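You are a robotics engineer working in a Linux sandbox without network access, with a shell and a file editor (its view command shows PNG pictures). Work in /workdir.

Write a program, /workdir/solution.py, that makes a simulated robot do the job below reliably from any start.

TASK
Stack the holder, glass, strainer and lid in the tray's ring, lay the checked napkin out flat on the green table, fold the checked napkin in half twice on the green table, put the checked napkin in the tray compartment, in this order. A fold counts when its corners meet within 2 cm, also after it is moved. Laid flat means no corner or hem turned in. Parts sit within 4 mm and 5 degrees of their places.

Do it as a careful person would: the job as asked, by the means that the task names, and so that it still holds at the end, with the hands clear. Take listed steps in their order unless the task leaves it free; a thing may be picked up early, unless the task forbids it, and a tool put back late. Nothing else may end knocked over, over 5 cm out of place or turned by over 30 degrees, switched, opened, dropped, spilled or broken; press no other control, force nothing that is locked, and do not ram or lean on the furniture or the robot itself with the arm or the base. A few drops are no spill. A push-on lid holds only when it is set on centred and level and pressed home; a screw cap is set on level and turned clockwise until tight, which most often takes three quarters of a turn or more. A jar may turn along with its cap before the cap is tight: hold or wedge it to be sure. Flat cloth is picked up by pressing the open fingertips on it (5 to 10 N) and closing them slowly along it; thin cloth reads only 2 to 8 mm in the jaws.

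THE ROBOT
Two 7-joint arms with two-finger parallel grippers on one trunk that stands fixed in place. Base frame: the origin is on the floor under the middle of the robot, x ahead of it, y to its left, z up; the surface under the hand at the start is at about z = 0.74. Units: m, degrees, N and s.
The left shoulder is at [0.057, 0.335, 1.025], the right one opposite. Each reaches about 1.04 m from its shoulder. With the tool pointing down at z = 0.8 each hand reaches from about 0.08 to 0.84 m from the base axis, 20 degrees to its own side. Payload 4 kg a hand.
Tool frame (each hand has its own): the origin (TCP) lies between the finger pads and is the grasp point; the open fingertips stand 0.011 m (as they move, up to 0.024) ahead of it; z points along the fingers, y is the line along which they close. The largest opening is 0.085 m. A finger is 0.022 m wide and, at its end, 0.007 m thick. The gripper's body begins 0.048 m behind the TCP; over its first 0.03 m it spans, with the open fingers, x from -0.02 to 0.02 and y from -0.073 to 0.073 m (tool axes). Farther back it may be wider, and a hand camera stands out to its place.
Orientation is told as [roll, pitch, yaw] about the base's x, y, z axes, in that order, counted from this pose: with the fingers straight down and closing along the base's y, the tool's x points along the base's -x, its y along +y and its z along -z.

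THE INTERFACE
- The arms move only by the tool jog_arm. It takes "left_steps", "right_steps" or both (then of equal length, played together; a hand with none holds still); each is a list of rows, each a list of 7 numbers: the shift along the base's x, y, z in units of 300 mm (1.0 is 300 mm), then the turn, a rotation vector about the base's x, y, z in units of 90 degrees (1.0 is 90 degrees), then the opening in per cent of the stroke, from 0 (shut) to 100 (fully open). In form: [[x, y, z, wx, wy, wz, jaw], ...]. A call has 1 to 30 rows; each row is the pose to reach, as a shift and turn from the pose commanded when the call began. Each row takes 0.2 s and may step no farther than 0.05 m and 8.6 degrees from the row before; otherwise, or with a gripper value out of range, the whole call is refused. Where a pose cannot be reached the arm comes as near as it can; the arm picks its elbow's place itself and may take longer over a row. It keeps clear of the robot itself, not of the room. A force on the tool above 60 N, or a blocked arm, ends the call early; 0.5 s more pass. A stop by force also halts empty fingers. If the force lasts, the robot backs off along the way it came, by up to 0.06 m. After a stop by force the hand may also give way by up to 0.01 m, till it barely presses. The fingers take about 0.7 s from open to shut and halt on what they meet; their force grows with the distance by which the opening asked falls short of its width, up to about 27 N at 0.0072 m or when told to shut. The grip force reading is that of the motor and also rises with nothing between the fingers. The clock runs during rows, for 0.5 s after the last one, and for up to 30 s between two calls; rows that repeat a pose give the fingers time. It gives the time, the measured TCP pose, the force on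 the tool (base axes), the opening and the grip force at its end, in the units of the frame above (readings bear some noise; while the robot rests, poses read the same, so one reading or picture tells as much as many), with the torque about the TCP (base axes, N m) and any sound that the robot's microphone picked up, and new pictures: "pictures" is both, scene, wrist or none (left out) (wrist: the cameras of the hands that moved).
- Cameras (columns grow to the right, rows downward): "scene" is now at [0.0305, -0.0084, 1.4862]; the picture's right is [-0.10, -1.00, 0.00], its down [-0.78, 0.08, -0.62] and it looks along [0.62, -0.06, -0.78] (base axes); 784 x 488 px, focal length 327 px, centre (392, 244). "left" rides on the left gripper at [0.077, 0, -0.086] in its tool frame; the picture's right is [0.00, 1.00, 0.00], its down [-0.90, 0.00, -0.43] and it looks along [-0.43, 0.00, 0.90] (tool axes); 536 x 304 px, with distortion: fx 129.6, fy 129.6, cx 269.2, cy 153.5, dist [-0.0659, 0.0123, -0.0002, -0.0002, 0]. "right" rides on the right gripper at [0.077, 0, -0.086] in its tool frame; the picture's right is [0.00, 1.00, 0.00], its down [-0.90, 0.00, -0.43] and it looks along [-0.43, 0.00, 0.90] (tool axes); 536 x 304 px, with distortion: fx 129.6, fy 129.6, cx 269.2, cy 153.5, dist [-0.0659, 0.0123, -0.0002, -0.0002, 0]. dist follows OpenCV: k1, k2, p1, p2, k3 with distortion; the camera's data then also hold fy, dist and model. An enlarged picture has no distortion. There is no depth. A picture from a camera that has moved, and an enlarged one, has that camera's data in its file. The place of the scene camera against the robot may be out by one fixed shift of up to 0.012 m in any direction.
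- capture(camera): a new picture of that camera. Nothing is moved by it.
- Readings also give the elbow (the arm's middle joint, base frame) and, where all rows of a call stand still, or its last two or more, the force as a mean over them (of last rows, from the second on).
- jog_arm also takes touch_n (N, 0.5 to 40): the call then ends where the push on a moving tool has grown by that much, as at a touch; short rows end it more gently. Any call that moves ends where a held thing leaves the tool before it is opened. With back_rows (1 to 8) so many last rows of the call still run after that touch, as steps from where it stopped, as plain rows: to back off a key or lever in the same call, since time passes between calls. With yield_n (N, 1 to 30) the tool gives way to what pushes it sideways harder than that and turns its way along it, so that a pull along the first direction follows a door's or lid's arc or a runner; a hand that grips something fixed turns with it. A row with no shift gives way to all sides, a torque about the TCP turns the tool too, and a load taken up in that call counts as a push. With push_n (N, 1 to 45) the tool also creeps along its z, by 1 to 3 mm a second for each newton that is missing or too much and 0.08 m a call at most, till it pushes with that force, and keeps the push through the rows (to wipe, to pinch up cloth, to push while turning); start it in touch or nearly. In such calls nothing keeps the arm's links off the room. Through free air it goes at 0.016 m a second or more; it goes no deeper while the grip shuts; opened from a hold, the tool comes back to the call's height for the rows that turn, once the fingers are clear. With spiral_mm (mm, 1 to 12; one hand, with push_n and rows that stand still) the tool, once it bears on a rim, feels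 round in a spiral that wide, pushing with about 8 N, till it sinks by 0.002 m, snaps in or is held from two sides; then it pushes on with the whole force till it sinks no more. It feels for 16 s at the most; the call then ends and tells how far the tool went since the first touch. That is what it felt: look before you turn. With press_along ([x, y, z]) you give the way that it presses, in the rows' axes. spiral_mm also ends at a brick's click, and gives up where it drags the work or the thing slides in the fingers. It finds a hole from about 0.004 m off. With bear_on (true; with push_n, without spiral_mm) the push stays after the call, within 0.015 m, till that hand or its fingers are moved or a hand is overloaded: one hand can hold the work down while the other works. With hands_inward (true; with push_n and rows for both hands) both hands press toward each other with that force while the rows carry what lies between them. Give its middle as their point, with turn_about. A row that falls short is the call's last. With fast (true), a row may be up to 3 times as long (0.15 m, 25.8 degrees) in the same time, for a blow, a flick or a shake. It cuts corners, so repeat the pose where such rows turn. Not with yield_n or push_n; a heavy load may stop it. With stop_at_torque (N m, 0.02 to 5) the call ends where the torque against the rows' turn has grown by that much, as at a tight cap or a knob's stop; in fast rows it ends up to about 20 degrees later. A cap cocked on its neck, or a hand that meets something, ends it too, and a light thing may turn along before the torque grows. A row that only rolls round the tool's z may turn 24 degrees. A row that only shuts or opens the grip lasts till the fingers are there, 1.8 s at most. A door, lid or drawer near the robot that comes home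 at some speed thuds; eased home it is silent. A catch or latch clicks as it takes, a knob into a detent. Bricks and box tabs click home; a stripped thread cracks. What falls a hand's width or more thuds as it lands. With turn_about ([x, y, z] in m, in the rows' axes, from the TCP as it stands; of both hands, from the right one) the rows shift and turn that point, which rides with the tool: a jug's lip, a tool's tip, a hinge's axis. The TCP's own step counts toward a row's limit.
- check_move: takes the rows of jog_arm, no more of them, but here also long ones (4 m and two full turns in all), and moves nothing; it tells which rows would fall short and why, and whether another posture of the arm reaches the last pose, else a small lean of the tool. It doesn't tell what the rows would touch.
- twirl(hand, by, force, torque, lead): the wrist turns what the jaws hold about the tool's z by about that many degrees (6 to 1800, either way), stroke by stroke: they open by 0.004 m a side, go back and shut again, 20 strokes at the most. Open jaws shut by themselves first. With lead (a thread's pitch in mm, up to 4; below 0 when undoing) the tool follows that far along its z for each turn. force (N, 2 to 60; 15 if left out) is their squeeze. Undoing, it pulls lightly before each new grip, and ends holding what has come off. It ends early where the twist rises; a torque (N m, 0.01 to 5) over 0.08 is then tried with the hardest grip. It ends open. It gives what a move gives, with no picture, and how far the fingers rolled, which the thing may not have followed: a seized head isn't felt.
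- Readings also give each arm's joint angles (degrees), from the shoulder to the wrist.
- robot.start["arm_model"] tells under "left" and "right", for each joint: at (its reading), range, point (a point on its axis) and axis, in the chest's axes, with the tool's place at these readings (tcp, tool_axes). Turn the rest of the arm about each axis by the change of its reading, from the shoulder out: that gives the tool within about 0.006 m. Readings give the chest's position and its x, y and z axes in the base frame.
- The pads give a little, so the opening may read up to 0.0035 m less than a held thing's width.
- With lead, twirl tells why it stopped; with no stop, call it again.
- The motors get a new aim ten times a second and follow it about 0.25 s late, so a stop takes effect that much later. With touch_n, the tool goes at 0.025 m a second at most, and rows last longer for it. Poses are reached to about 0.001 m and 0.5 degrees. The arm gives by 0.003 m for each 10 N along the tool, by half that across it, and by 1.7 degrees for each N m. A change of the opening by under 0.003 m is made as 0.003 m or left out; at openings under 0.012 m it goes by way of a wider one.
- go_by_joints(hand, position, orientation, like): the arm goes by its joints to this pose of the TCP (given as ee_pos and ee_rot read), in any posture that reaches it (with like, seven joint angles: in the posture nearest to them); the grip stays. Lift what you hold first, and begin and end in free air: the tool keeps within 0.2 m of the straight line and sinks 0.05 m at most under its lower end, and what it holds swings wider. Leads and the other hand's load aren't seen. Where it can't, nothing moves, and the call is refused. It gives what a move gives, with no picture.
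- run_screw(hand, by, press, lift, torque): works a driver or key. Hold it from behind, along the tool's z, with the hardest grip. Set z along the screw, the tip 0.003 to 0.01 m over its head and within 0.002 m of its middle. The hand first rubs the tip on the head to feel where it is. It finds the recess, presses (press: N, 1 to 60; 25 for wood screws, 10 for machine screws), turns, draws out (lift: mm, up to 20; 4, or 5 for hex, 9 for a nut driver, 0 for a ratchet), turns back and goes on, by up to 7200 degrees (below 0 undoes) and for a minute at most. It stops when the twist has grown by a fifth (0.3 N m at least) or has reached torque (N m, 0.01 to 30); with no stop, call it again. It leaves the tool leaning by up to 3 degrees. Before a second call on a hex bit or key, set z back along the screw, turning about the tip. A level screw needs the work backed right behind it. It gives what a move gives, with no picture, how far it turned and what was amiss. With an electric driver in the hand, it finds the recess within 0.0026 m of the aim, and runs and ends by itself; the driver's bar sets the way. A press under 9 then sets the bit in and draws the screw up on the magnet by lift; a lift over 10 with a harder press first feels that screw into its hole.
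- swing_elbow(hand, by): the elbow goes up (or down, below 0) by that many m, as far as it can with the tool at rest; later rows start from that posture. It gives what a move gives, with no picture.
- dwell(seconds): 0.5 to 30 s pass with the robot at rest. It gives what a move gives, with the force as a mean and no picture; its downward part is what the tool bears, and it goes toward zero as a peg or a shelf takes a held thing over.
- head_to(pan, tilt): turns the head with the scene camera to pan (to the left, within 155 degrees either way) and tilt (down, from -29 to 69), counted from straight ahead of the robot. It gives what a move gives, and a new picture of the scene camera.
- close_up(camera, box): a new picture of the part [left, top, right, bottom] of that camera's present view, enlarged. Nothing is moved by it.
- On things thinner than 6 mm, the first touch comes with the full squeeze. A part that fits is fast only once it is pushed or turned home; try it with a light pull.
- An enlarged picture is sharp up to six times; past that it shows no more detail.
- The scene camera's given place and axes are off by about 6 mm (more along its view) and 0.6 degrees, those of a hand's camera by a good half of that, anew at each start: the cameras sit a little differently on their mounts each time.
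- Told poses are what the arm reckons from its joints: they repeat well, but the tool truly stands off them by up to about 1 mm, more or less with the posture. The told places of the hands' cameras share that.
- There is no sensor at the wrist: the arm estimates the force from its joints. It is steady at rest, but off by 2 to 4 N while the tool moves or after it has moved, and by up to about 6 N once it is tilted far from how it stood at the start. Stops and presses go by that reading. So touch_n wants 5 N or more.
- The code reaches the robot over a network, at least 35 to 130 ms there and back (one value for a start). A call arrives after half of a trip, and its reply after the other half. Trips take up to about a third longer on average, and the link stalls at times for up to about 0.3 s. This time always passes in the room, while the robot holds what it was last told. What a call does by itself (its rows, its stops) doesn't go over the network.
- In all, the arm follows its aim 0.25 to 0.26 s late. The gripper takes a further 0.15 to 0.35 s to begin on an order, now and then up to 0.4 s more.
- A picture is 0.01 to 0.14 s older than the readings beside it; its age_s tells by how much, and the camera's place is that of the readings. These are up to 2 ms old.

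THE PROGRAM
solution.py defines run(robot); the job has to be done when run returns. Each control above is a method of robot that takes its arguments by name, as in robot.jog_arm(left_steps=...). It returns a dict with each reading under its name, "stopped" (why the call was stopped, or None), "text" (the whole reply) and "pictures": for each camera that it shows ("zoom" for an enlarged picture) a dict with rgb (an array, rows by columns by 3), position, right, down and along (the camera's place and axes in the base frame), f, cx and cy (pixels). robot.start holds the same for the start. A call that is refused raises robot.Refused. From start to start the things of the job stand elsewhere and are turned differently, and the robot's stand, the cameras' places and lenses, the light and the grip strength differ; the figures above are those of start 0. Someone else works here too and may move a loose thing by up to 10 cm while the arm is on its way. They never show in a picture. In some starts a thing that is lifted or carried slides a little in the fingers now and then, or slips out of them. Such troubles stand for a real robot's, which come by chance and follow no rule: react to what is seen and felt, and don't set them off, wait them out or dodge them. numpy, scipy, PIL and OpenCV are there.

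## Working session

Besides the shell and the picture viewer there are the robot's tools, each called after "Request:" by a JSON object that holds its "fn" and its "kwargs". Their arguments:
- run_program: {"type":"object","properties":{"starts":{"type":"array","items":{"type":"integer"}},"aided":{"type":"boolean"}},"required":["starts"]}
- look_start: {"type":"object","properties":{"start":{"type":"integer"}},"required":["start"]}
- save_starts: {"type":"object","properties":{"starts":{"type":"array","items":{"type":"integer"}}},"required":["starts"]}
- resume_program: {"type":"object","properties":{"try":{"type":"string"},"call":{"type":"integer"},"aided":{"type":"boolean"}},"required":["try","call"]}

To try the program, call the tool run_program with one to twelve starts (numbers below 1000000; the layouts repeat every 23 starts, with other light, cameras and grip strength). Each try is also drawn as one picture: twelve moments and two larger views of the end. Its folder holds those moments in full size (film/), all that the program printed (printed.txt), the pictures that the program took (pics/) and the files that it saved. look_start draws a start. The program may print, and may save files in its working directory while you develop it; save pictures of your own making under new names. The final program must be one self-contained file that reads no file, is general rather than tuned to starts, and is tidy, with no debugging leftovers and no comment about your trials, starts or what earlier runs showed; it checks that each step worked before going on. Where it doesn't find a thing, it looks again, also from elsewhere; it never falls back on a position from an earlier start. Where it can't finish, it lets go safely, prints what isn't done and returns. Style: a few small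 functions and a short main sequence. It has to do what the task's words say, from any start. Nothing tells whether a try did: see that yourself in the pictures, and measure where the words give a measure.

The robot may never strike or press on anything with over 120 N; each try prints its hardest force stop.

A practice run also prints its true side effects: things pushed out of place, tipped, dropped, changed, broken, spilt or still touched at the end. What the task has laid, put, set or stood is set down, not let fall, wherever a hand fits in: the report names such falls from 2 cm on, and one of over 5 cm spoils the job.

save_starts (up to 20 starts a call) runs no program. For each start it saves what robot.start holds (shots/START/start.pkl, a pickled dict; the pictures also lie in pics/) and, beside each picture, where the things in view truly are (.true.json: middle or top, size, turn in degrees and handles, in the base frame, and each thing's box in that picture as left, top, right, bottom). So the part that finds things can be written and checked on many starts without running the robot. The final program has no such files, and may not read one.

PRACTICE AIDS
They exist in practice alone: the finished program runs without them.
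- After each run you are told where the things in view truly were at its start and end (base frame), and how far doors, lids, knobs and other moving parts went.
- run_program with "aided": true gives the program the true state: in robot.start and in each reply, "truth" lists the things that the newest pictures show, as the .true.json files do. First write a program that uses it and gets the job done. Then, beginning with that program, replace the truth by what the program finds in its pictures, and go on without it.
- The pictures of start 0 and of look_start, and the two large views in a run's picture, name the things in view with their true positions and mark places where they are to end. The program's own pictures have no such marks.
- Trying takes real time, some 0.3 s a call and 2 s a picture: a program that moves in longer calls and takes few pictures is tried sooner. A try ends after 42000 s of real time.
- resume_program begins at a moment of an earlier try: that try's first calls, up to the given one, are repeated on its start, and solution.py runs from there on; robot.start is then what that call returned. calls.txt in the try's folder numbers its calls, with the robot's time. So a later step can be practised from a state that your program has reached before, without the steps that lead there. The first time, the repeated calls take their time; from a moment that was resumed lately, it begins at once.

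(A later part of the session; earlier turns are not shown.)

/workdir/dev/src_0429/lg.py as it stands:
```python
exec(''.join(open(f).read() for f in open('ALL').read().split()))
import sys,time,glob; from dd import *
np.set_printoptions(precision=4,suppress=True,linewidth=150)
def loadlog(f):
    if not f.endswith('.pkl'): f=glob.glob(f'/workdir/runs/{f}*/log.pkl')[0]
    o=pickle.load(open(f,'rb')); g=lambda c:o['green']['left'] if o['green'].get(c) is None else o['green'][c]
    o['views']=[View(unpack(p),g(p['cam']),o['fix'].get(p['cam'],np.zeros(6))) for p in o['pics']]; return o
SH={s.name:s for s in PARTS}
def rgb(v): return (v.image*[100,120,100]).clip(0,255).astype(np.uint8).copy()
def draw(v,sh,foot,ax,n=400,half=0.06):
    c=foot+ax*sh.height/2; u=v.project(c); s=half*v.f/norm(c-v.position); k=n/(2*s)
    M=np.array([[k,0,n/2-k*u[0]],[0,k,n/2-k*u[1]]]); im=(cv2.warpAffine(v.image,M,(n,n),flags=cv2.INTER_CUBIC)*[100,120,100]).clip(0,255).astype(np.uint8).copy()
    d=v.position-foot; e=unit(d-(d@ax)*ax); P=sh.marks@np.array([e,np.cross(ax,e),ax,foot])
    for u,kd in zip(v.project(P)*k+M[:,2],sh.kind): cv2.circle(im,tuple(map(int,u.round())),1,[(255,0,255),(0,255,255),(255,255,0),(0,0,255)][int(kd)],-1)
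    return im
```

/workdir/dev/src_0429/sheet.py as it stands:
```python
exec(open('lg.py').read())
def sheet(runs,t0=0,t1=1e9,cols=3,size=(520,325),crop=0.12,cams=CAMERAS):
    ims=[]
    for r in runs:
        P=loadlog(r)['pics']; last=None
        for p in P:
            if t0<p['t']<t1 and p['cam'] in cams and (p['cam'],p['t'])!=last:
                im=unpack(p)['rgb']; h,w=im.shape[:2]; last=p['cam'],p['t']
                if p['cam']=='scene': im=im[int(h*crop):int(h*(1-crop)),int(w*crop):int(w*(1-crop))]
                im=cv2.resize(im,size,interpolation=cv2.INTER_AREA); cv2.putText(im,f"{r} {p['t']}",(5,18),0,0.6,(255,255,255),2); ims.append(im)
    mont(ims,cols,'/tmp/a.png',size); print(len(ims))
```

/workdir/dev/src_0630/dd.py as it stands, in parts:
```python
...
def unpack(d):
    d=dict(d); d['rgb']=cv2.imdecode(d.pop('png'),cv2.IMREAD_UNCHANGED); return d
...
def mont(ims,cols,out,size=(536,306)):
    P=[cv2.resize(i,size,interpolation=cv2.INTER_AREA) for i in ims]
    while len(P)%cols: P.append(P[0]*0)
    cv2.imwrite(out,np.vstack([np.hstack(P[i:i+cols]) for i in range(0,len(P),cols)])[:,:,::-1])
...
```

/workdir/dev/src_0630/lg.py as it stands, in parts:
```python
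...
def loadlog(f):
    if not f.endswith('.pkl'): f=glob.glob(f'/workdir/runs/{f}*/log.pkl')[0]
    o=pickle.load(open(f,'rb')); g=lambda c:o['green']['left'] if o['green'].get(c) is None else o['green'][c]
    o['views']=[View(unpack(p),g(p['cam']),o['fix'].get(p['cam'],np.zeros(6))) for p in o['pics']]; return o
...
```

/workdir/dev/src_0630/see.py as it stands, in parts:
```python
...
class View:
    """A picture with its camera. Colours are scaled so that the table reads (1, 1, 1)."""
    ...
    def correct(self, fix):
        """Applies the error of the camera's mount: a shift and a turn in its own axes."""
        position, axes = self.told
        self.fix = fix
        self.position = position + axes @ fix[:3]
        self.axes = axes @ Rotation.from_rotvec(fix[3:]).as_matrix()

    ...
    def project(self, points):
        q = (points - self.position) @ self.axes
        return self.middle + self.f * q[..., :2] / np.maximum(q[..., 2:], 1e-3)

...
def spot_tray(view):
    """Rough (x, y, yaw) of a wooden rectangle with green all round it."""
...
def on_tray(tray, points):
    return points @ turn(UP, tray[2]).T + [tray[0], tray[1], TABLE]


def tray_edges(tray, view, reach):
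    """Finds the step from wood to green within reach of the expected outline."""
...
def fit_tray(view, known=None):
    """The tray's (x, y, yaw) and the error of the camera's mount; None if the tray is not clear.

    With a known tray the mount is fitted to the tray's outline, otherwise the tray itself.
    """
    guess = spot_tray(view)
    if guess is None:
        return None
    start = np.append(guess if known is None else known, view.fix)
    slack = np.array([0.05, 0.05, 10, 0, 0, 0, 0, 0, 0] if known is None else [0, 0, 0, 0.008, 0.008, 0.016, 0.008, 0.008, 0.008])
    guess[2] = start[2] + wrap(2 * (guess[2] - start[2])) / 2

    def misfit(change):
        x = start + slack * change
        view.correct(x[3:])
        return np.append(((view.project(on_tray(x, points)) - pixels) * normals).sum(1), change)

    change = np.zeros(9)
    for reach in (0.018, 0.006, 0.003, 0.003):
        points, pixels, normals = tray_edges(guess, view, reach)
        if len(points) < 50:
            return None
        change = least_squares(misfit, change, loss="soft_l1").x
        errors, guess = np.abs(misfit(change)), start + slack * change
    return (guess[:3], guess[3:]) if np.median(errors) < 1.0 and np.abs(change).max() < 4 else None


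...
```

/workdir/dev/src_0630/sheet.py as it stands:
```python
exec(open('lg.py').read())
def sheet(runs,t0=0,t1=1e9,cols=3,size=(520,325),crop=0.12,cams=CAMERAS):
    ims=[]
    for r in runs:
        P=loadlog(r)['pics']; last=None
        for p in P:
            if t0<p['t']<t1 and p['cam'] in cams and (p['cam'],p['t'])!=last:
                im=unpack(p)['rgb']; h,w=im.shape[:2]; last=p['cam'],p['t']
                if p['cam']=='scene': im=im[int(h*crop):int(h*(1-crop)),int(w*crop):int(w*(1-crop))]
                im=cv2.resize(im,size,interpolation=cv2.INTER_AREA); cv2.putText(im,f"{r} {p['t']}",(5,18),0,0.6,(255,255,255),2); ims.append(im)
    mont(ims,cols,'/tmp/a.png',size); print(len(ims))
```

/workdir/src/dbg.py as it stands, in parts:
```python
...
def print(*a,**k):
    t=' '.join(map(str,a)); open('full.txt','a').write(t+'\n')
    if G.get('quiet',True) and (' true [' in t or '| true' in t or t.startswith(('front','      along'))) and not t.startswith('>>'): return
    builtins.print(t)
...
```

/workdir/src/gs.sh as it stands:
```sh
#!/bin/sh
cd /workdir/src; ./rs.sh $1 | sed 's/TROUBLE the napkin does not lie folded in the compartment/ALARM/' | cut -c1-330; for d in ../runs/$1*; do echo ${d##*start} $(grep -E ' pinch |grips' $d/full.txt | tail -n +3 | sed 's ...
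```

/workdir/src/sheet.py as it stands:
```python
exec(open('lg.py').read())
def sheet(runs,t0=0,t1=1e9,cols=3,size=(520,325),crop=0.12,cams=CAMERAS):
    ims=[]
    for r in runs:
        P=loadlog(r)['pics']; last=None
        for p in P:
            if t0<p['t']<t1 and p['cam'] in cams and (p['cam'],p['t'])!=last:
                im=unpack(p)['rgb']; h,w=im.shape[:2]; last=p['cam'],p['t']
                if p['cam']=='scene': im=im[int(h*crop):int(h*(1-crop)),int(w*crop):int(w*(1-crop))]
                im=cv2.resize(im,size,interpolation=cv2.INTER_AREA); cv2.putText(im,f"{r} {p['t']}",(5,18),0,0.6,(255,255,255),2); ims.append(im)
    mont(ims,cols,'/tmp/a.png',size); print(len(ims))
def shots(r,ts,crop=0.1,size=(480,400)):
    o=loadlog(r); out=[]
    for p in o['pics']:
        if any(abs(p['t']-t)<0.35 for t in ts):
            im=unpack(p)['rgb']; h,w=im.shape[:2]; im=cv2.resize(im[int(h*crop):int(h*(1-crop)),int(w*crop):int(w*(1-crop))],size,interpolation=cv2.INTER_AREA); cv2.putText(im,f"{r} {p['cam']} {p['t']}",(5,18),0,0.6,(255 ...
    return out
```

View /tmp/a.png

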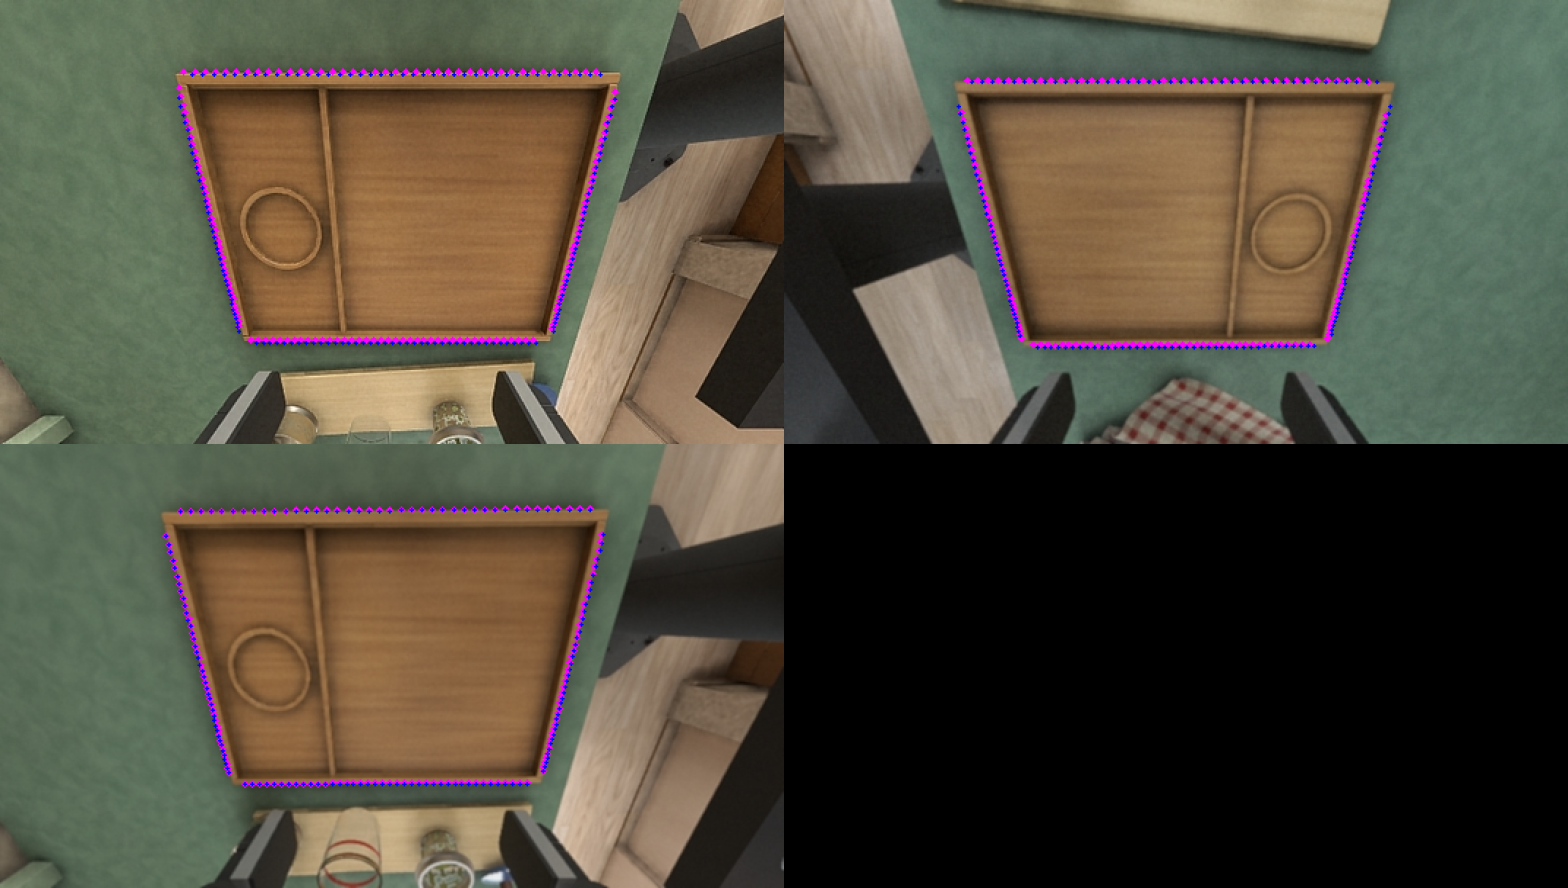

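```bash
cd /workdir/src; python3 - <<'EOF'
from sheet import *
def dbgfit(view):
    guess = spot_tray(view); start = np.append(guess, view.fix)
    slack = np.array([0.05, 0.05, 10, 0, 0, 0, 0, 0, 0])
    def misfit(change):
        x = start + slack * change
        view.correct(x[3:])
        return np.append(((view.project(on_tray(x, points)) - pixels) * normals).sum(1), change)
    change = np.zeros(9)
    for reach in (0.018, 0.006, 0.003, 0.003):
        points, pixels, normals = tray_edges(guess, view, reach)
        change = least_squares(misfit, change, loss="soft_l1").x
        e=misfit(change); guess = start + slack * change
    return guess[:3],len(points),np.round(np.median(np.abs(e)),2),np.round([e[k*40:k*40+40].mean() for k in range(4)],2)
import glob
for d in sorted(glob.glob('/workdir/runs/095*')+glob.glob('/workdir/runs/094*')):
    r=d.split('/')[-1]
    try: o=loadlog(r)
    except Exception as e: continue
    p=o['pics'][4]; v=View(unpack(p),o['green']['left'],o['fix']['left']); t=o['truth0']['tea tray']['centre']
    g,n,m,e=dbgfit(v); print(r,np.round((g[:2]-t[:2])*1000,1),round(g[2],2),n,m,e,np.round(o['fix']['left']*1000,1), round(p['f']))
EOF
```

```text
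094_start300 [-0.4  1.1] 0.08 160 0.64 [0.71 0.3  0.68 0.8 ] [-3.2  0.6  0.8  0.1 -0.7  4.6] 201
094_start301 [0.3 1. ] 0.09 160 0.77 [0.79 0.83 0.83 0.31] [-2.4  1.1  9.4  1.7 -0.2 -4.2] 196
094_start302 [-0.2 -1.3] 0.01 160 0.7 [0.71 0.82 0.72 0.32] [ 2.2  0.  -2.6 -1.5  1.4 -3.2] 204
094_start306 [-0.1  0.5] 0.2 160 0.68 [0.71 0.31 0.73 0.78] [-1.8 -1.   0.   1.9 -2.6  1.6] 203
094_start307 [-1.1 -0. ] -0.07 156 0.89 [0.92 1.11 0.88 0.3 ] [ 0.3  2.9 -5.6 -2.1 -0.  -6.2] 205
094_start308 [ 0.1 -1.2] 0.13 160 0.74 [0.76 1.08 0.81 0.36] [-0.6  2.4  7.8  0.  -1.9 -0.2] 198
094_start311 [-0.3 -0. ] -0.03 160 0.96 [0.98 0.37 0.98 1.11] [-0.2 -1.5  1.4  2.8  2.5  8.7] 201
094_start312 [-0.1  0.8] -0.04 160 0.83 [0.85 0.37 0.85 1.08] [ 3.4 -1.1  5.3  1.4  2.3  3.9] 198
094_start313 [0.1 1.4] -0.04 160 0.52 [0.58 0.25 0.53 0.63] [-4.5  2.1 -1.6 -1.5 -1.1 -3. ] 202
094_start314 [-0.3  0.5] -0.01 160 0.71 [0.86 0.71 0.88 0.28] [2.7 0.1 4.1 0.3 7.  2. ] 201
094_start315 [-0.4  0.1] 0.02 160 0.7 [0.75 0.31 0.76 0.77] [ 1.9  1.1 -5.4  0.7  2.3  2.1] 206
094_start317 [-0.  -0.7] 0.05 160 0.52 [0.54 0.69 0.55 0.27] [-1.5 -1.7  3.5  2.1 -1.3  7.8] 200
095_start323 [-0.2  0.6] 0.09 160 0.81 [0.83 0.34 0.82 0.95] [ 1.8 -1.5 -2.3  2.9  3.1  1.5] 204
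095_start324 [1.6 1.2] 0.06 160 0.79 [0.83 0.92 0.83 0.34] [ 1.5 -2.8  1.5  3.2  5.1 -1.4] 202
095_start325 [ 0.7 -0. ] 0.03 160 0.73 [0.76 0.78 0.77 0.32] [-4.9  1.7 -0.2  0.5 -0.6 -0.8] 202
095_start329 [-0.5 -0.3] -0.03 160 0.78 [0.86 0.33 0.88 0.83] [ 1.7 -2.1 -2.6  2.1  4.9 -4. ] 204
095_start330 [-0.3  0.1] 0.2 160 0.79 [0.81 0.34 0.8  0.93] [ 1.1  3.7 -1.5 -0.4 -4.2  2.7] 203
095_start331 [ 0.7 -0.5] 0.09 160 0.07 [0.1  0.07 0.11 0.03] [ 2.  -3.4  5.7  1.7  2.  -6.4] 198
095_start334 [ 0.4 -0.6] 0.16 160 0.49 [0.5  0.54 0.51 0.23] [-4.1  0.8 -1.9  0.1  0.4  1.3] 203
095_start335 [-0.4 -1.8] 0.05 160 1.04 [1.06 1.24 1.09 0.39] [ 2.5 -1.9  2.2  4.4  1.4 -0.1] 201
095_start336 [-0.8 -0.4] 0.05 160 0.82 [0.84 0.94 0.82 0.35] [ 0.8  0.1 -0.7  0.3 -3.3 -0.3] 203
095_start337 [ 1.9 -1. ] -0.13 160 0.62 [0.69 0.81 0.7  0.31] [-0.8 -2.3  2.7  1.   0.3 -3.7] 201
095_start338 [ 1.1 -1.1] -0.07 160 0.47 [0.51 0.5  0.54 0.22] [-0.2  0.   5.3  0.3  4.6 -0.9] 199
095_start340 [-0.5  1.3] -0.05 160 1.05 [1.12 0.39 1.08 1.17] [-0.4 -2.1  1.1  2.   3.   2.9] 201
```

```bash
cd /workdir/src; sed -i 's/if np.median(errors) < 1.0 and/if np.median(errors) < 1.7 and/' see.py; ./gs.sh 095; ./gs.sh 094
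```

```text
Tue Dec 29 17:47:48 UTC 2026
323 1 first 40 f1 [1 -5 -1] [1 2 -5]  hang  [2 7 0] [2 2 -4] [34 57 42]  fold2 top 23 [7 -31 -38] [10 71 71] max 81|TROUBLE the second fold has not come out even|
324 2 first 60 f1 [-2 -10 -1] [3 0 -2]  hang  [7 1 -1] [-3 1 3] [45 8 65]  fold2 top 53 [9 -63 -68] [2 -3 -3] max 77|final [8 -43 -53] [9 -27 -24] max 71|box [[-103 92] [-89 -78] [68 -58] [48 92]]|
325 3 first 40 f1 [2 -5 0] [5 1 -5]  hang  [0 5 -1] [0 8 -1] [41 11 -4]  fold2 top 16 [3 8 6] [3 9 5] max 12|final [1 -1 0] [3 13 9] max 13|box [[-96 90] [-96 -63] [74 -53] [57 98]]|
329 7 first 60 f1 [-2 -4 -1] [5 1 1]  hang  [0 2 -5] [-2 4 -4] [10 6 -2]  fold2 top 16 [1 -1 0] [-3 -1 -2] max 4|final [1 -1 1] [-1 3 3] max 5|box [[-92 86] [-92 -69] [68 -65] [60 93]]|
330 8 first 40 f1 [-2 -10 -1] [1 -1 -2]  hang  [0 -3 -7] [1 6 -2] [13 -1 -6]  fold2 top 16 [13 12 13] [-3 3 -3] max 14|final [5 3 6] [-3 4 1] max 7|box [[-93 83] [-90 -73] [72 -70] [67 88]]|
331 9 first 60 f1 [1 -6 0] [3 1 -4]  hang  [5 3 0] [1 6 -2] [19 7 -7]  fold2 top 15 [1 5 8] [0 13 6] max 14|final [1 3 6] [0 14 10] max 14|box [[-92 85] [-99 -67] [74 -67] [59 87]]|
334 12 first 40 f1 [-6 -6 -1] [2 0 -6]  hang  [-1 -5 -6] [1 4 -3] [19 -1 -6]  fold2 top 17 [9 5 8] [-6 -5 -5] max 11|final [4 1 4] [-6 -1 0] max 8|box [[-95 82] [-92 -73] [70 -67] [59 90]]|
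335 13 first 60 f1  hang  TROUBLE the tray is not to be seen|
336 14 first 60 f1 [1 -8 0] [4 3 -4]  hang  [4 -1 -5] [1 4 -2] [10 2 -4]  fold2 top 14 [0 -2 2] [-7 -1 -3] max 7|final [0 -32 -37] [-5 -11 -13] max 39|box [[-93 89] [-102 -81] [53 -82] [63 71]]|
337 15 first 40 f1 [-1 -3 -1] [3 1 -1]  hang  [0 -1 -3] [2 8 -1] [23 3 -8]  fold2 top 19 [5 10 12] [-3 5 -1] max 13|final [2 -6 -1] [6 11 10] max 13|box [[5 95] [3 -70] [152 -64] [167 91]]|TROUBLE the hand cannot draw the napkin all the way|
338 16 first 60 f1 [-2 -9 -1] [2 -1 -2]  hang  [1 -5 -2] [1 5 -1] [11 4 -8]  fold2 top 21 [4 11 14] [-4 10 4] max 16|final [3 4 8] [-4 12 9] max 16|box [[-94 87] [-93 -67] [77 -59] [58 97]]|
340 18 first 40 f1  hang  TROUBLE the tray is not to be seen|
323 True [(45 4.0 5.7) (35 2.8 5.0)] True [(27 3.9 8.8) (73 7.9 4.7)] grips [(25 3.0) (25 22.4)] 116.5 ! stopped in row 3 (right hand): the held thing left the tool;
324 False [(0.0261 0.0 1.0) (0.0261 0.1 -0.3)] True [(12 0.8 5.3) (17 34.6 4.4)] grips [(0.0 28.5) (17 34.3)]True [(81 34.8 5.1)]
325 True [(32 9.4 6.1) (16 24.1 4.0)] grips [(32 9.4) (16 23.7)]True [(72 17.6 8.7)]
329 True [(33 7.4 3.0) (2 5.2 3.4)] grips [(33 6.4) (2 4.6)]True [(73 3.9 4.0)]
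330 True [(35 5.8 4.3) (15 36.4 4.9)] grips [(35 5.4) (15 36.8)]True [(32 22.4 0.3)]
331 True [(28 11.4 7.1) (16 43.7 4.2)] grips [(28 11.1) (16 43.6)]True [(32 29.0 4.6)]
334 True [(56 4.0 7.0) (17 35.9 3.5)] grips [(23 35.5) (17 35.9)]True [(53 4.0 4.9)]
335
336 True [(39 4.5 6.1) (31 2.9 4.3)] grips [(31 2.3) (21 22.5)]True [(23 23.3 4.0)]
337 True [(35 6.7 6.8) (18 38.8 2.6)] grips [(32 5.4) (18 39.0)]True [(56 5.2 4.4)] 159.5 ! right hand out of reach, approached as far as the arm can: r 160.3 ! right hand out of reach, approached as far as the arm can: r 161.2 ! right hand out of reach, approached as far as the arm can: r
338 True [(36 3.2 6.6) (17 32.3 6.5)] grips [(25 32.8) (17 32.7)]True [(28 31.5 4.9)]
340
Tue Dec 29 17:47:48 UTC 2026
300 1 tow 0 inset 1 f1 [0 -2 0] [1 1 0]  hang  [3 -1 -3] [1 3 -2] [10 7 0]  fold2 top 39 [4 6 7] [-2 2 4] max 9|TROUBLE the napkin is not to be seen|
301 2 tow 80 inset -2 f1 [-2 1 0] [2 4 -2]  hang  [1 -1 -3] [2 8 -1] [13 6 -8]  fold2 top 20 [10 18 20] [3 9 5] max 21|final [5 5 -7] [5 14 8] max 15|box [[-70 77] [-57 -76] [119 -54] [82 95]]|ALARM|
302 3 tow 80 inset 1 f1 [0 -7 0] [-2 1 -1]  hang  [1 0 -3] [-5 9 -2] [15 3 -6]  fold2 top 19 [2 64 70] [1 8 5] max 70|final [5 4 10] [2 13 13] max 17|box [[-63 84] [-68 -67] [99 -67] [88 88]]|
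306 7 tow 90 inset -2 f1 [0 -6 -1] [3 1 0]  hang  [1 4 -5] [-1 8 -3] [22 4 -2]  fold2 top 16 [6 6 8] [3 9 8] max 11|final [2 1 2] [3 10 11] max 11|box [[-66 77] [-49 -73] [128 -45] [84 104]]|ALARM|
307 8 tow 80 inset 1 f1 [-3 -7 -1] [0 1 -5]  hang  [-1 -6 -3] [-16 10 -6] [53 -4 -3]  fold2 top 22 [-1 7 10] [-9 3 1] max 15|final [-1 3 8] [-5 8 8] max 16|box [[-65 91] [-80 -61] [90 -72] [87 84]]|
308 9 tow 0 inset -2 f1 [-1 -8 -1] [1 0 -2]  hang  [1 0 -6] [0 0 -3] [-26 -310 0]  fold2 top 45 [6 163 167] [-1 -2 -1] max 167|TROUBLE the fingers do not get hold of the napkin|
311 12 tow 90 inset 1 f1 [-4 -9 -1] [1 0 -5]  hang  [1 -4 -7] [1 7 -1] [9 -1 -5]  fold2 top 24 [10 8 8] [0 -1 -6] max 11|final [4 0 2] [1 3 1] max 5|box [[-65 82] [-48 -73] [120 -54] [90 101]]|ALARM|
312 13 tow 90 inset -2 f1 [-2 1 0] [4 2 0]  hang  [1 0 -1] [1 6 0] [24 3 -5]  fold2 top 24 [4 10 13] [-1 5 1] max 14|final [2 1 5] [1 11 11] max 13|box [[-74 75] [-52 -75] [122 -45] [75 104]]|ALARM|
313 14 tow 0 inset -2 f1 [-5 -1 -1] [1 0 -5]  hang  [2 0 -6] [-1 6 -2] [11 4 -5]  fold2 top 24 [9 6 6] [3 2 -1] max 9|final [4 -3 -23] [4 6 -3] max 28|box [[-83 79] [-64 -73] [100 -46] [66 104]]|
314 15 tow 90 inset 1 f1 [3 -7 0] [2 -1 -1]  hang  [2 -12 -5] [1 -5 -3] [17 0 -2]  fold2 top 30 [21 50 54] [-9 -15 5] max 55|final [1 -3 -4] [-7 -5 13] max 21|box [[-71 72] [-45 -74] [129 -51] [98 100]]|ALARM|
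315 16 tow 80 inset -2 f1 [0 -8 0] [3 0 -3]  hang  [0 1 -3] [1 6 0] [15 6 -9]  fold2 top 19 [33 40 43] [2 10 9] max 44|final [3 4 -6] [4 16 16] max 17|box [[-72 87] [-78 -66] [102 -56] [83 89]]|
317 18 tow 0 inset 1 f1 [0 -6 0] [-1 2 -2]  hang  [3 3 -9] [-13 10 -5] [32 2 -5]  fold2 top 15 [5 5 9] [1 7 5] max 10|final [3 0 -14] [1 9 6] max 18|box [[-82 78] [-69 -76] [100 -50] [63 99]]|
300 True [(33 4.2 6.5) (15 24.6 3.7)] grips [(19 24.7) (15 24.2)]
301 True [(23 34.0 4.9) (16 34.1 6.4)] grips [(23 33.9) (16 34.0)]True [(31 22.0 1.4)] 53.2 NEAR stack left 0.026
302 True [(45 3.0 5.8) (24 3.5 3.5)] grips [(24 32.8) (15 32.6)]True [(27 32.9 1.7)] 139.8 ! stopped in row 2 (left hand): the held thing left the tool;
306 True [(23 38.8 4.8) (16 38.7 6.0)] grips [(23 39.1) (16 38.8)]True [(62 5.2 2.5)]
307 True [(24 36.1 4.4) (15 35.6 3.3)] grips [(24 36.0) (15 36.2)]True [(84 3.7 2.2)]
308 True [(29 26.9 5.1) (52 4.0 4.1)] 104.8 ! stopped in row 4 (right hand): the held thing left the tool;
311 True [(28 11.8 2.7) (2 23.7 3.9)] grips [(28 11.4) (2 24.2)]True [(84 2.3 3.9)]
312 True [(24 36.8 5.7) (16 37.2 7.2)] grips [(24 36.7) (16 36.2)]True [(6 5.1 3.5)]
313 True [(23 43.5 5.2) (16 43.6 4.7)] grips [(23 43.8) (16 44.1)]True [(32 29.5 1.7)] 49.1 NEAR stack left 0.028 50.5 NEAR stack left 0.028 53.0 NEAR stack left 0.028
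314 True [(23 9.6 5.7) (2 14.6 3.4)] grips [(2 8.9) (2 14.5)]True [(23 39.6 4.1)]
315 True [(24 39.0 4.2) (15 39.5 3.7)] grips [(24 38.8) (15 39.0)]True [(35 13.2 3.3)]
317 True [(32 8.4 5.0) (19 8.0 3.7)] grips [(32 8.3) (19 8.2)]True [(76 4.3 2.1)]
```

```bash
cd /workdir/src; for s in 323 324 336 337; do echo == $s; awk '/== fold_once/{f=1} f' ../runs/095_start$s/full.txt | grep -vE ' true \[|^ +seen' | cut -c1-200 | head -42; done
```

```text
== 323
97.6 == fold_once done; real 675
>> fold_once: c3-c0 [1, -5, -1] c2-c1 [1, 2, -5] c1-c0 [316, -10, 5] c2-c0 [317, -8, 0] max 317
100.7   elbow right [ 0.23 -0.29  1.41] [ 0.23 -0.29  1.41]
103.4 sight -0.19 shift [[-0.2, 2.9], [-1.8, 0.4]] ends [[0.4939, -0.1746], [0.4906, -0.3365]]
      stagger [-12.1 -13.2]
   trace 107.9 [(26, 205, 1, 11, 3.4), (26, 205, 2, 11, 1.5)]
   trace 109.6 [(18, 135, 0, 10, 3.5), (18, 125, 0, 10, 1.6)]
   trace 115.4 [(0, 45, 4, 6, 2.9), (0, 35, 3, 5, 1.2)]
115.4 pinch True [(0.0045, 4.0, 5.7), (0.0035, 2.8, 5.0)] drift [0.6, 0.6]
      along [-144.0, 143.0, 142.0, -136.0]
116.5   STOP stopped in row 3 (right hand): the held thing left the tool; the commanded pose is now the measured one
116.5   ! stopped in row 3 (right hand): the held thing left the tool; the commanded pose is now the measured one
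127.6   elbow right [ 0.24 -0.29  1.4 ] [ 0.24 -0.29  1.4 ]
129.8 sight -0.19 shift [[14.9, 5.8], [-10.9, 2.1]] ends [[0.5342, -0.1707], [0.4969, -0.3237]]
      stagger [13.8 14.5]
   trace 135.2 [(26, 213, 2, 8, 3.5), (26, 200, 2, 11, 2.7)]
   trace 136.6 [(18, 115, 2, 10, 3.2), (18, 127, 2, 10, 2.4)]
   trace 142.3 [(0, 27, 4, 9, 3.2), (0, 73, 8, 5, 3.1)]
142.3 pinch True [(0.0027, 3.9, 8.8), (0.0073, 7.9, 4.7)] drift [2.2, 0.3]
      along [-143.0, 115.0, 109.0, -118.0]
>> hang: c3-c0 [2, 7, 0] c2-c1 [2, 2, -4] c1-c0 [34, 57, 42] c2-c0 [36, 59, 38] max 79
      grips [(0.0025, 3.0), (0.0025, 22.4)]
## landed along [7, -32, -38] lat [10, 70, 71] max 81
## fold2 top 23 along [7, -31, -38] lat [10, 71, 71] max 81
TROUBLE the second fold has not come out even
real 1222.5055091381073
== 324
91.1 == fold_once done; real 588
>> fold_once: c3-c0 [-2, -10, -1] c2-c1 [3, 0, -2] c1-c0 [313, -8, 1] c2-c0 [316, -8, -1] max 318
95.8 sight -0.19 shift [[1.6, 3.2], [-1.5, -0.4]] ends [[0.5947, -0.1863], [0.5921, -0.349]]
      stagger [-9.7 -9.9]
   trace 100.5 [(26, 209, 0, 8, 3.5), (26, 212, 1, 9, 1.7)]
   trace 102.0 [(18, 151, 1, 8, 3.4), (18, 148, 0, 10, 1.4)]
   trace 107.8 [(0, 0, 28, 5, 2.7), (0, 35, 5, 4, 1.4)]
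   trace 110.2 [(30, 261, 0, 1, 34.6), (30, 261, 0, 0, 34.0)]
110.2 pinch False [(0.0261, 0.0, 1.0), (0.0261, 0.1, -0.3)] drift [0.8, -0.3]
      along [-150.0, 144.0, 145.0, -151.0]
117.4   elbow right [ 0.32 -0.3   1.35] [ 0.32 -0.33  1.36]
120.6 sight -0.19 shift [[10.2, 0.6], [-0.7, 2.1]] ends [[0.6372, -0.1895], [0.612, -0.3438]]
      stagger [ -9.8 -12.2]
   trace 125.1 [(26, 215, 0, 8, 5.4), (26, 215, 2, 9, 1.9)]
   trace 126.7 [(18, 157, 0, 9, 5.3), (18, 148, 1, 9, 1.8)]
   trace 132.5 [(0, 12, 1, 5, 5.0), (0, 17, 35, 4, 1.5)]
132.5 pinch True [(0.0012, 0.8, 5.3), (0.0017, 34.6, 4.4)] drift [0.6, 0.5]
      along [-162.0, 113.0, 112.0, -158.0]
>> hang: c3-c0 [7, 1, -1] c2-c1 [-3, 1, 3] c1-c0 [45, 8, 65] c2-c0 [42, 9, 68] max 80
      grips [(0.0, 28.5), (0.0017, 34.3)]
## landed along [10, -64, -69] lat [2, -2, -3] max 79
148.2 == fold_again done; real 1041
>> fold_again: c3-c0 [9, 2, 0] c2-c1 [5, 0, -1] c1-c0 [-68, -3, 2] c2-c0 [-63, -3, 1] max 77
## fold2 top 53 along [9, -63, -68] lat [2, -3, -3] max 77
   trace 159.7 [(30, 261, 0, 1, 208.2), (26, 229, 2, 7, 2.5)]
   trace 161.2 [(30, 261, 0, 1, 208.2), (18, 136, 3, 6, 1.3)]
   trace 162.2 [(30, 261, 0, 1, 208.2), (10, 119, 16, 7, 2.2)]
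   trace 163.6 [(30, 261, 0, 1, 208.1), (0, 81, 35, 5, 3.8)]
163.6 pinch True [(0.0081, 34.8, 5.1)] drift [18.2]
      along [92.0, 23.0, 28.0, 103.0]
>> scooped: c3-c0 [11, 2, 0] c2-c1 [5, -7, -3] c1-c0 [-69, 3, 3] c2-c0 [-64, -4, 0] max 80
180.9 == put_away done; real 1346
>> put_away: c3-c0 [9, -8, 0] c2-c1 [-3, -10, 2] c1-c0 [-22, 54, 14] c2-c0 [-25, 44, 16] max 71
## final along [8, -43, -53] lat [9, -27, -24] max 71
## box [[-103, 92], [-89, -78], [68, -58], [48, 92]]
real 1345.9082052707672
== 336
93.1 == fold_once done; real 645
>> fold_once: c3-c0 [1, -8, 0] c2-c1 [4, 3, -4] c1-c0 [312, -8, 4] c2-c0 [316, -5, 0] max 316
95.7   elbow right [ 0.31 -0.3   1.36] [ 0.3  -0.34  1.37]
98.9 sight -0.19 shift [[-0.3, 1.7], [1.5, -1.1]] ends [[0.5912, -0.1861], [0.5914, -0.3478]]
      stagger [-13.2 -14.3]
   trace 104.3 [(26, 221, 0, 9, 3.6), (26, 229, 1, 10, 2.1)]
   trace 105.8 [(18, 125, 1, 8, 3.0), (18, 120, 1, 10, 1.7)]
   trace 111.5 [(0, 39, 4, 6, 3.0), (0, 31, 3, 4, 1.6)]
111.5 pinch True [(0.0039, 4.5, 6.1), (0.0031, 2.9, 4.3)] drift [0.5, 1.6]
      along [-143.0, 142.0, 144.0, -138.0]
>> hang: c3-c0 [4, -1, -5] c2-c1 [1, 4, -2] c1-c0 [10, 2, -4] c2-c0 [11, 6, -6] max 14
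      grips [(0.0031, 2.3), (0.0021, 22.5)]
## landed along [0, -2, 2] lat [-7, -1, -3] max 7
124.5 == fold_again done; real 935
>> fold_again: c3-c0 [0, -7, 0] c2-c1 [-4, 2, -4] c1-c0 [2, -3, 6] c2-c0 [-2, -1, 2] max 7
## fold2 top 14 along [0, -2, 2] lat [-7, -1, -3] max 7
   trace 137.3 [(30, 255, 0, 0, 208.7), (26, 224, 3, 12, 2.8)]
   trace 138.3 [(30, 255, 0, 0, 208.6), (18, 140, 4, 7, 2.0)]
   trace 139.7 [(30, 255, 0, 0, 208.6), (10, 99, 5, 8, 2.6)]
   trace 141.1 [(30, 255, 0, 0, 208.6), (0, 23, 23, 4, 3.4)]
141.1 pinch True [(0.0023, 23.3, 4.0)] drift [20.6]
      along [139.0, 114.0, 119.0, 139.0]
>> scooped: c3-c0 [0, -6, 0] c2-c1 [5, 4, -2] c1-c0 [-25, -13, 4] c2-c0 [-20, -9, 2] max 28
154.7 == put_away done; real 1185
>> put_away: c3-c0 [-5, 0, 0] c2-c1 [2, -5, 0] c1-c0 [-12, 37, 2] c2-c0 [-10, 32, 2] max 39
## final along [0, -32, -37] lat [-5, -11, -13] max 39
## box [[-93, 89], [-102, -81], [53, -82], [63, 71]]
real 1185.3225872516632
== 337
94.5 == fold_once done; real 675
>> fold_once: c3-c0 [-1, -3, -1] c2-c1 [3, 1, -1] c1-c0 [313, -5, 0] c2-c0 [316, -4, -1] max 317
97.2   elbow right [ 0.27 -0.3   1.39] [ 0.27 -0.33  1.39]
99.8 sight -0.19 shift [[2.4, 1.5], [-0.1, -0.4]] ends [[0.5444, -0.1857], [0.5413, -0.3469]]
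      stagger [-13.6 -13. ]
   trace 105.7 [(26, 206, 0, 7, 4.1), (26, 189, 1, 9, 1.7)]
   trace 107.6 [(18, 129, 0, 10, 4.0), (18, 150, 0, 5, 1.5)]
   trace 113.4 [(0, 35, 7, 7, 3.3), (0, 18, 39, 3, 1.3)]
113.4 pinch True [(0.0035, 6.7, 6.8), (0.0018, 38.8, 2.6)] drift [1.1, 0.9]
      along [-144.0, 143.0, 145.0, -141.0]
>> hang: c3-c0 [0, -1, -3] c2-c1 [2, 8, -1] c1-c0 [23, 3, -8] c2-c0 [25, 11, -9] max 29
      grips [(0.0032, 5.4), (0.0018, 39.0)]
## landed along [5, 10, 12] lat [-3, 5, -1] max 13
126.8 == fold_again done; real 970
>> fold_again: c3-c0 [5, -3, 1] c2-c1 [-2, 6, -2] c1-c0 [12, -1, 4] c2-c0 [10, 5, 2] max 13
## fold2 top 19 along [5, 10, 12] lat [-3, 5, -1] max 13
   trace 140.2 [(30, 252, 0, -1, 207.7), (26, 227, 3, 8, 2.5)]
   trace 141.8 [(30, 252, 0, -1, 207.6), (18, 150, 1, 3, 1.2)]
   trace 143.3 [(30, 252, 0, -1, 207.6), (10, 56, 5, 9, 1.4)]
   trace 149.1 [(30, 252, 0, -1, 207.6), (0, 56, 5, 4, 1.5)]
149.1 pinch True [(0.0056, 5.2, 4.4)] drift [22.0]
      along [127.0, 137.0, 138.0, 133.0]
>> scooped: c3-c0 [6, -2, 1] c2-c1 [1, 5, -2] c1-c0 [10, 1, 4] c2-c0 [11, 6, 2] max 13
159.5   ! right hand out of reach, approached as far as the arm can: row 2 (row 2: the arm would meet the other arm; short by 0.017 m and 2.0 degrees)
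160.3   ! right hand out of reach, approached as far as the arm can: row 1 (row 1: the arm would meet the other arm; short by 0.016 m and 2.0 degrees)
161.2   ! right hand out of reach, approached as far as the arm can: row 1 (row 1: the arm would meet the other arm; short by 0.021 m and 3.0 degrees)
## final along [2, -6, -1] lat [6, 11, 10] max 13
## box [[5, 95], [3, -70], [152, -64], [167, 91]]
TROUBLE the hand cannot draw the napkin all the way
real 1353.3793947696686
```

```bash
cd /workdir/src; python3 - <<'EOF'
from sheet import *
ims=[]
for r,t0 in (('095_start336',120),('095_start337',122)):
    o=loadlog(r); print([(p['cam'],p['t']) for p in o['pics'] if p['t']>t0])
    last=None
    for p in o['pics']:
        if p['t']>t0 and (p['cam'],p['t'])!=last:
            last=p['cam'],p['t']; im=unpack(p)['rgb']; h,w=im.shape[:2]
            if p['cam']=='scene': im=im[int(h*.15):int(h*.85),int(w*.2):int(w*.8)]
            im=cv2.resize(im,(500,360),interpolation=cv2.INTER_AREA); cv2.putText(im,f"{r} {p['cam']} {p['t']}",(5,18),0,0.6,(255,255,255),2); ims.append(im)
mont(ims[:12],3,'/tmp/a.png',(500,360))
EOF
```

```text
[('scene', 124.5), ('right', 133.4), ('scene', 134.7), ('scene', 141.1), ('scene', 154.7)]
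[('scene', 126.8), ('right', 135.4), ('scene', 136.9), ('scene', 149.1)]
```

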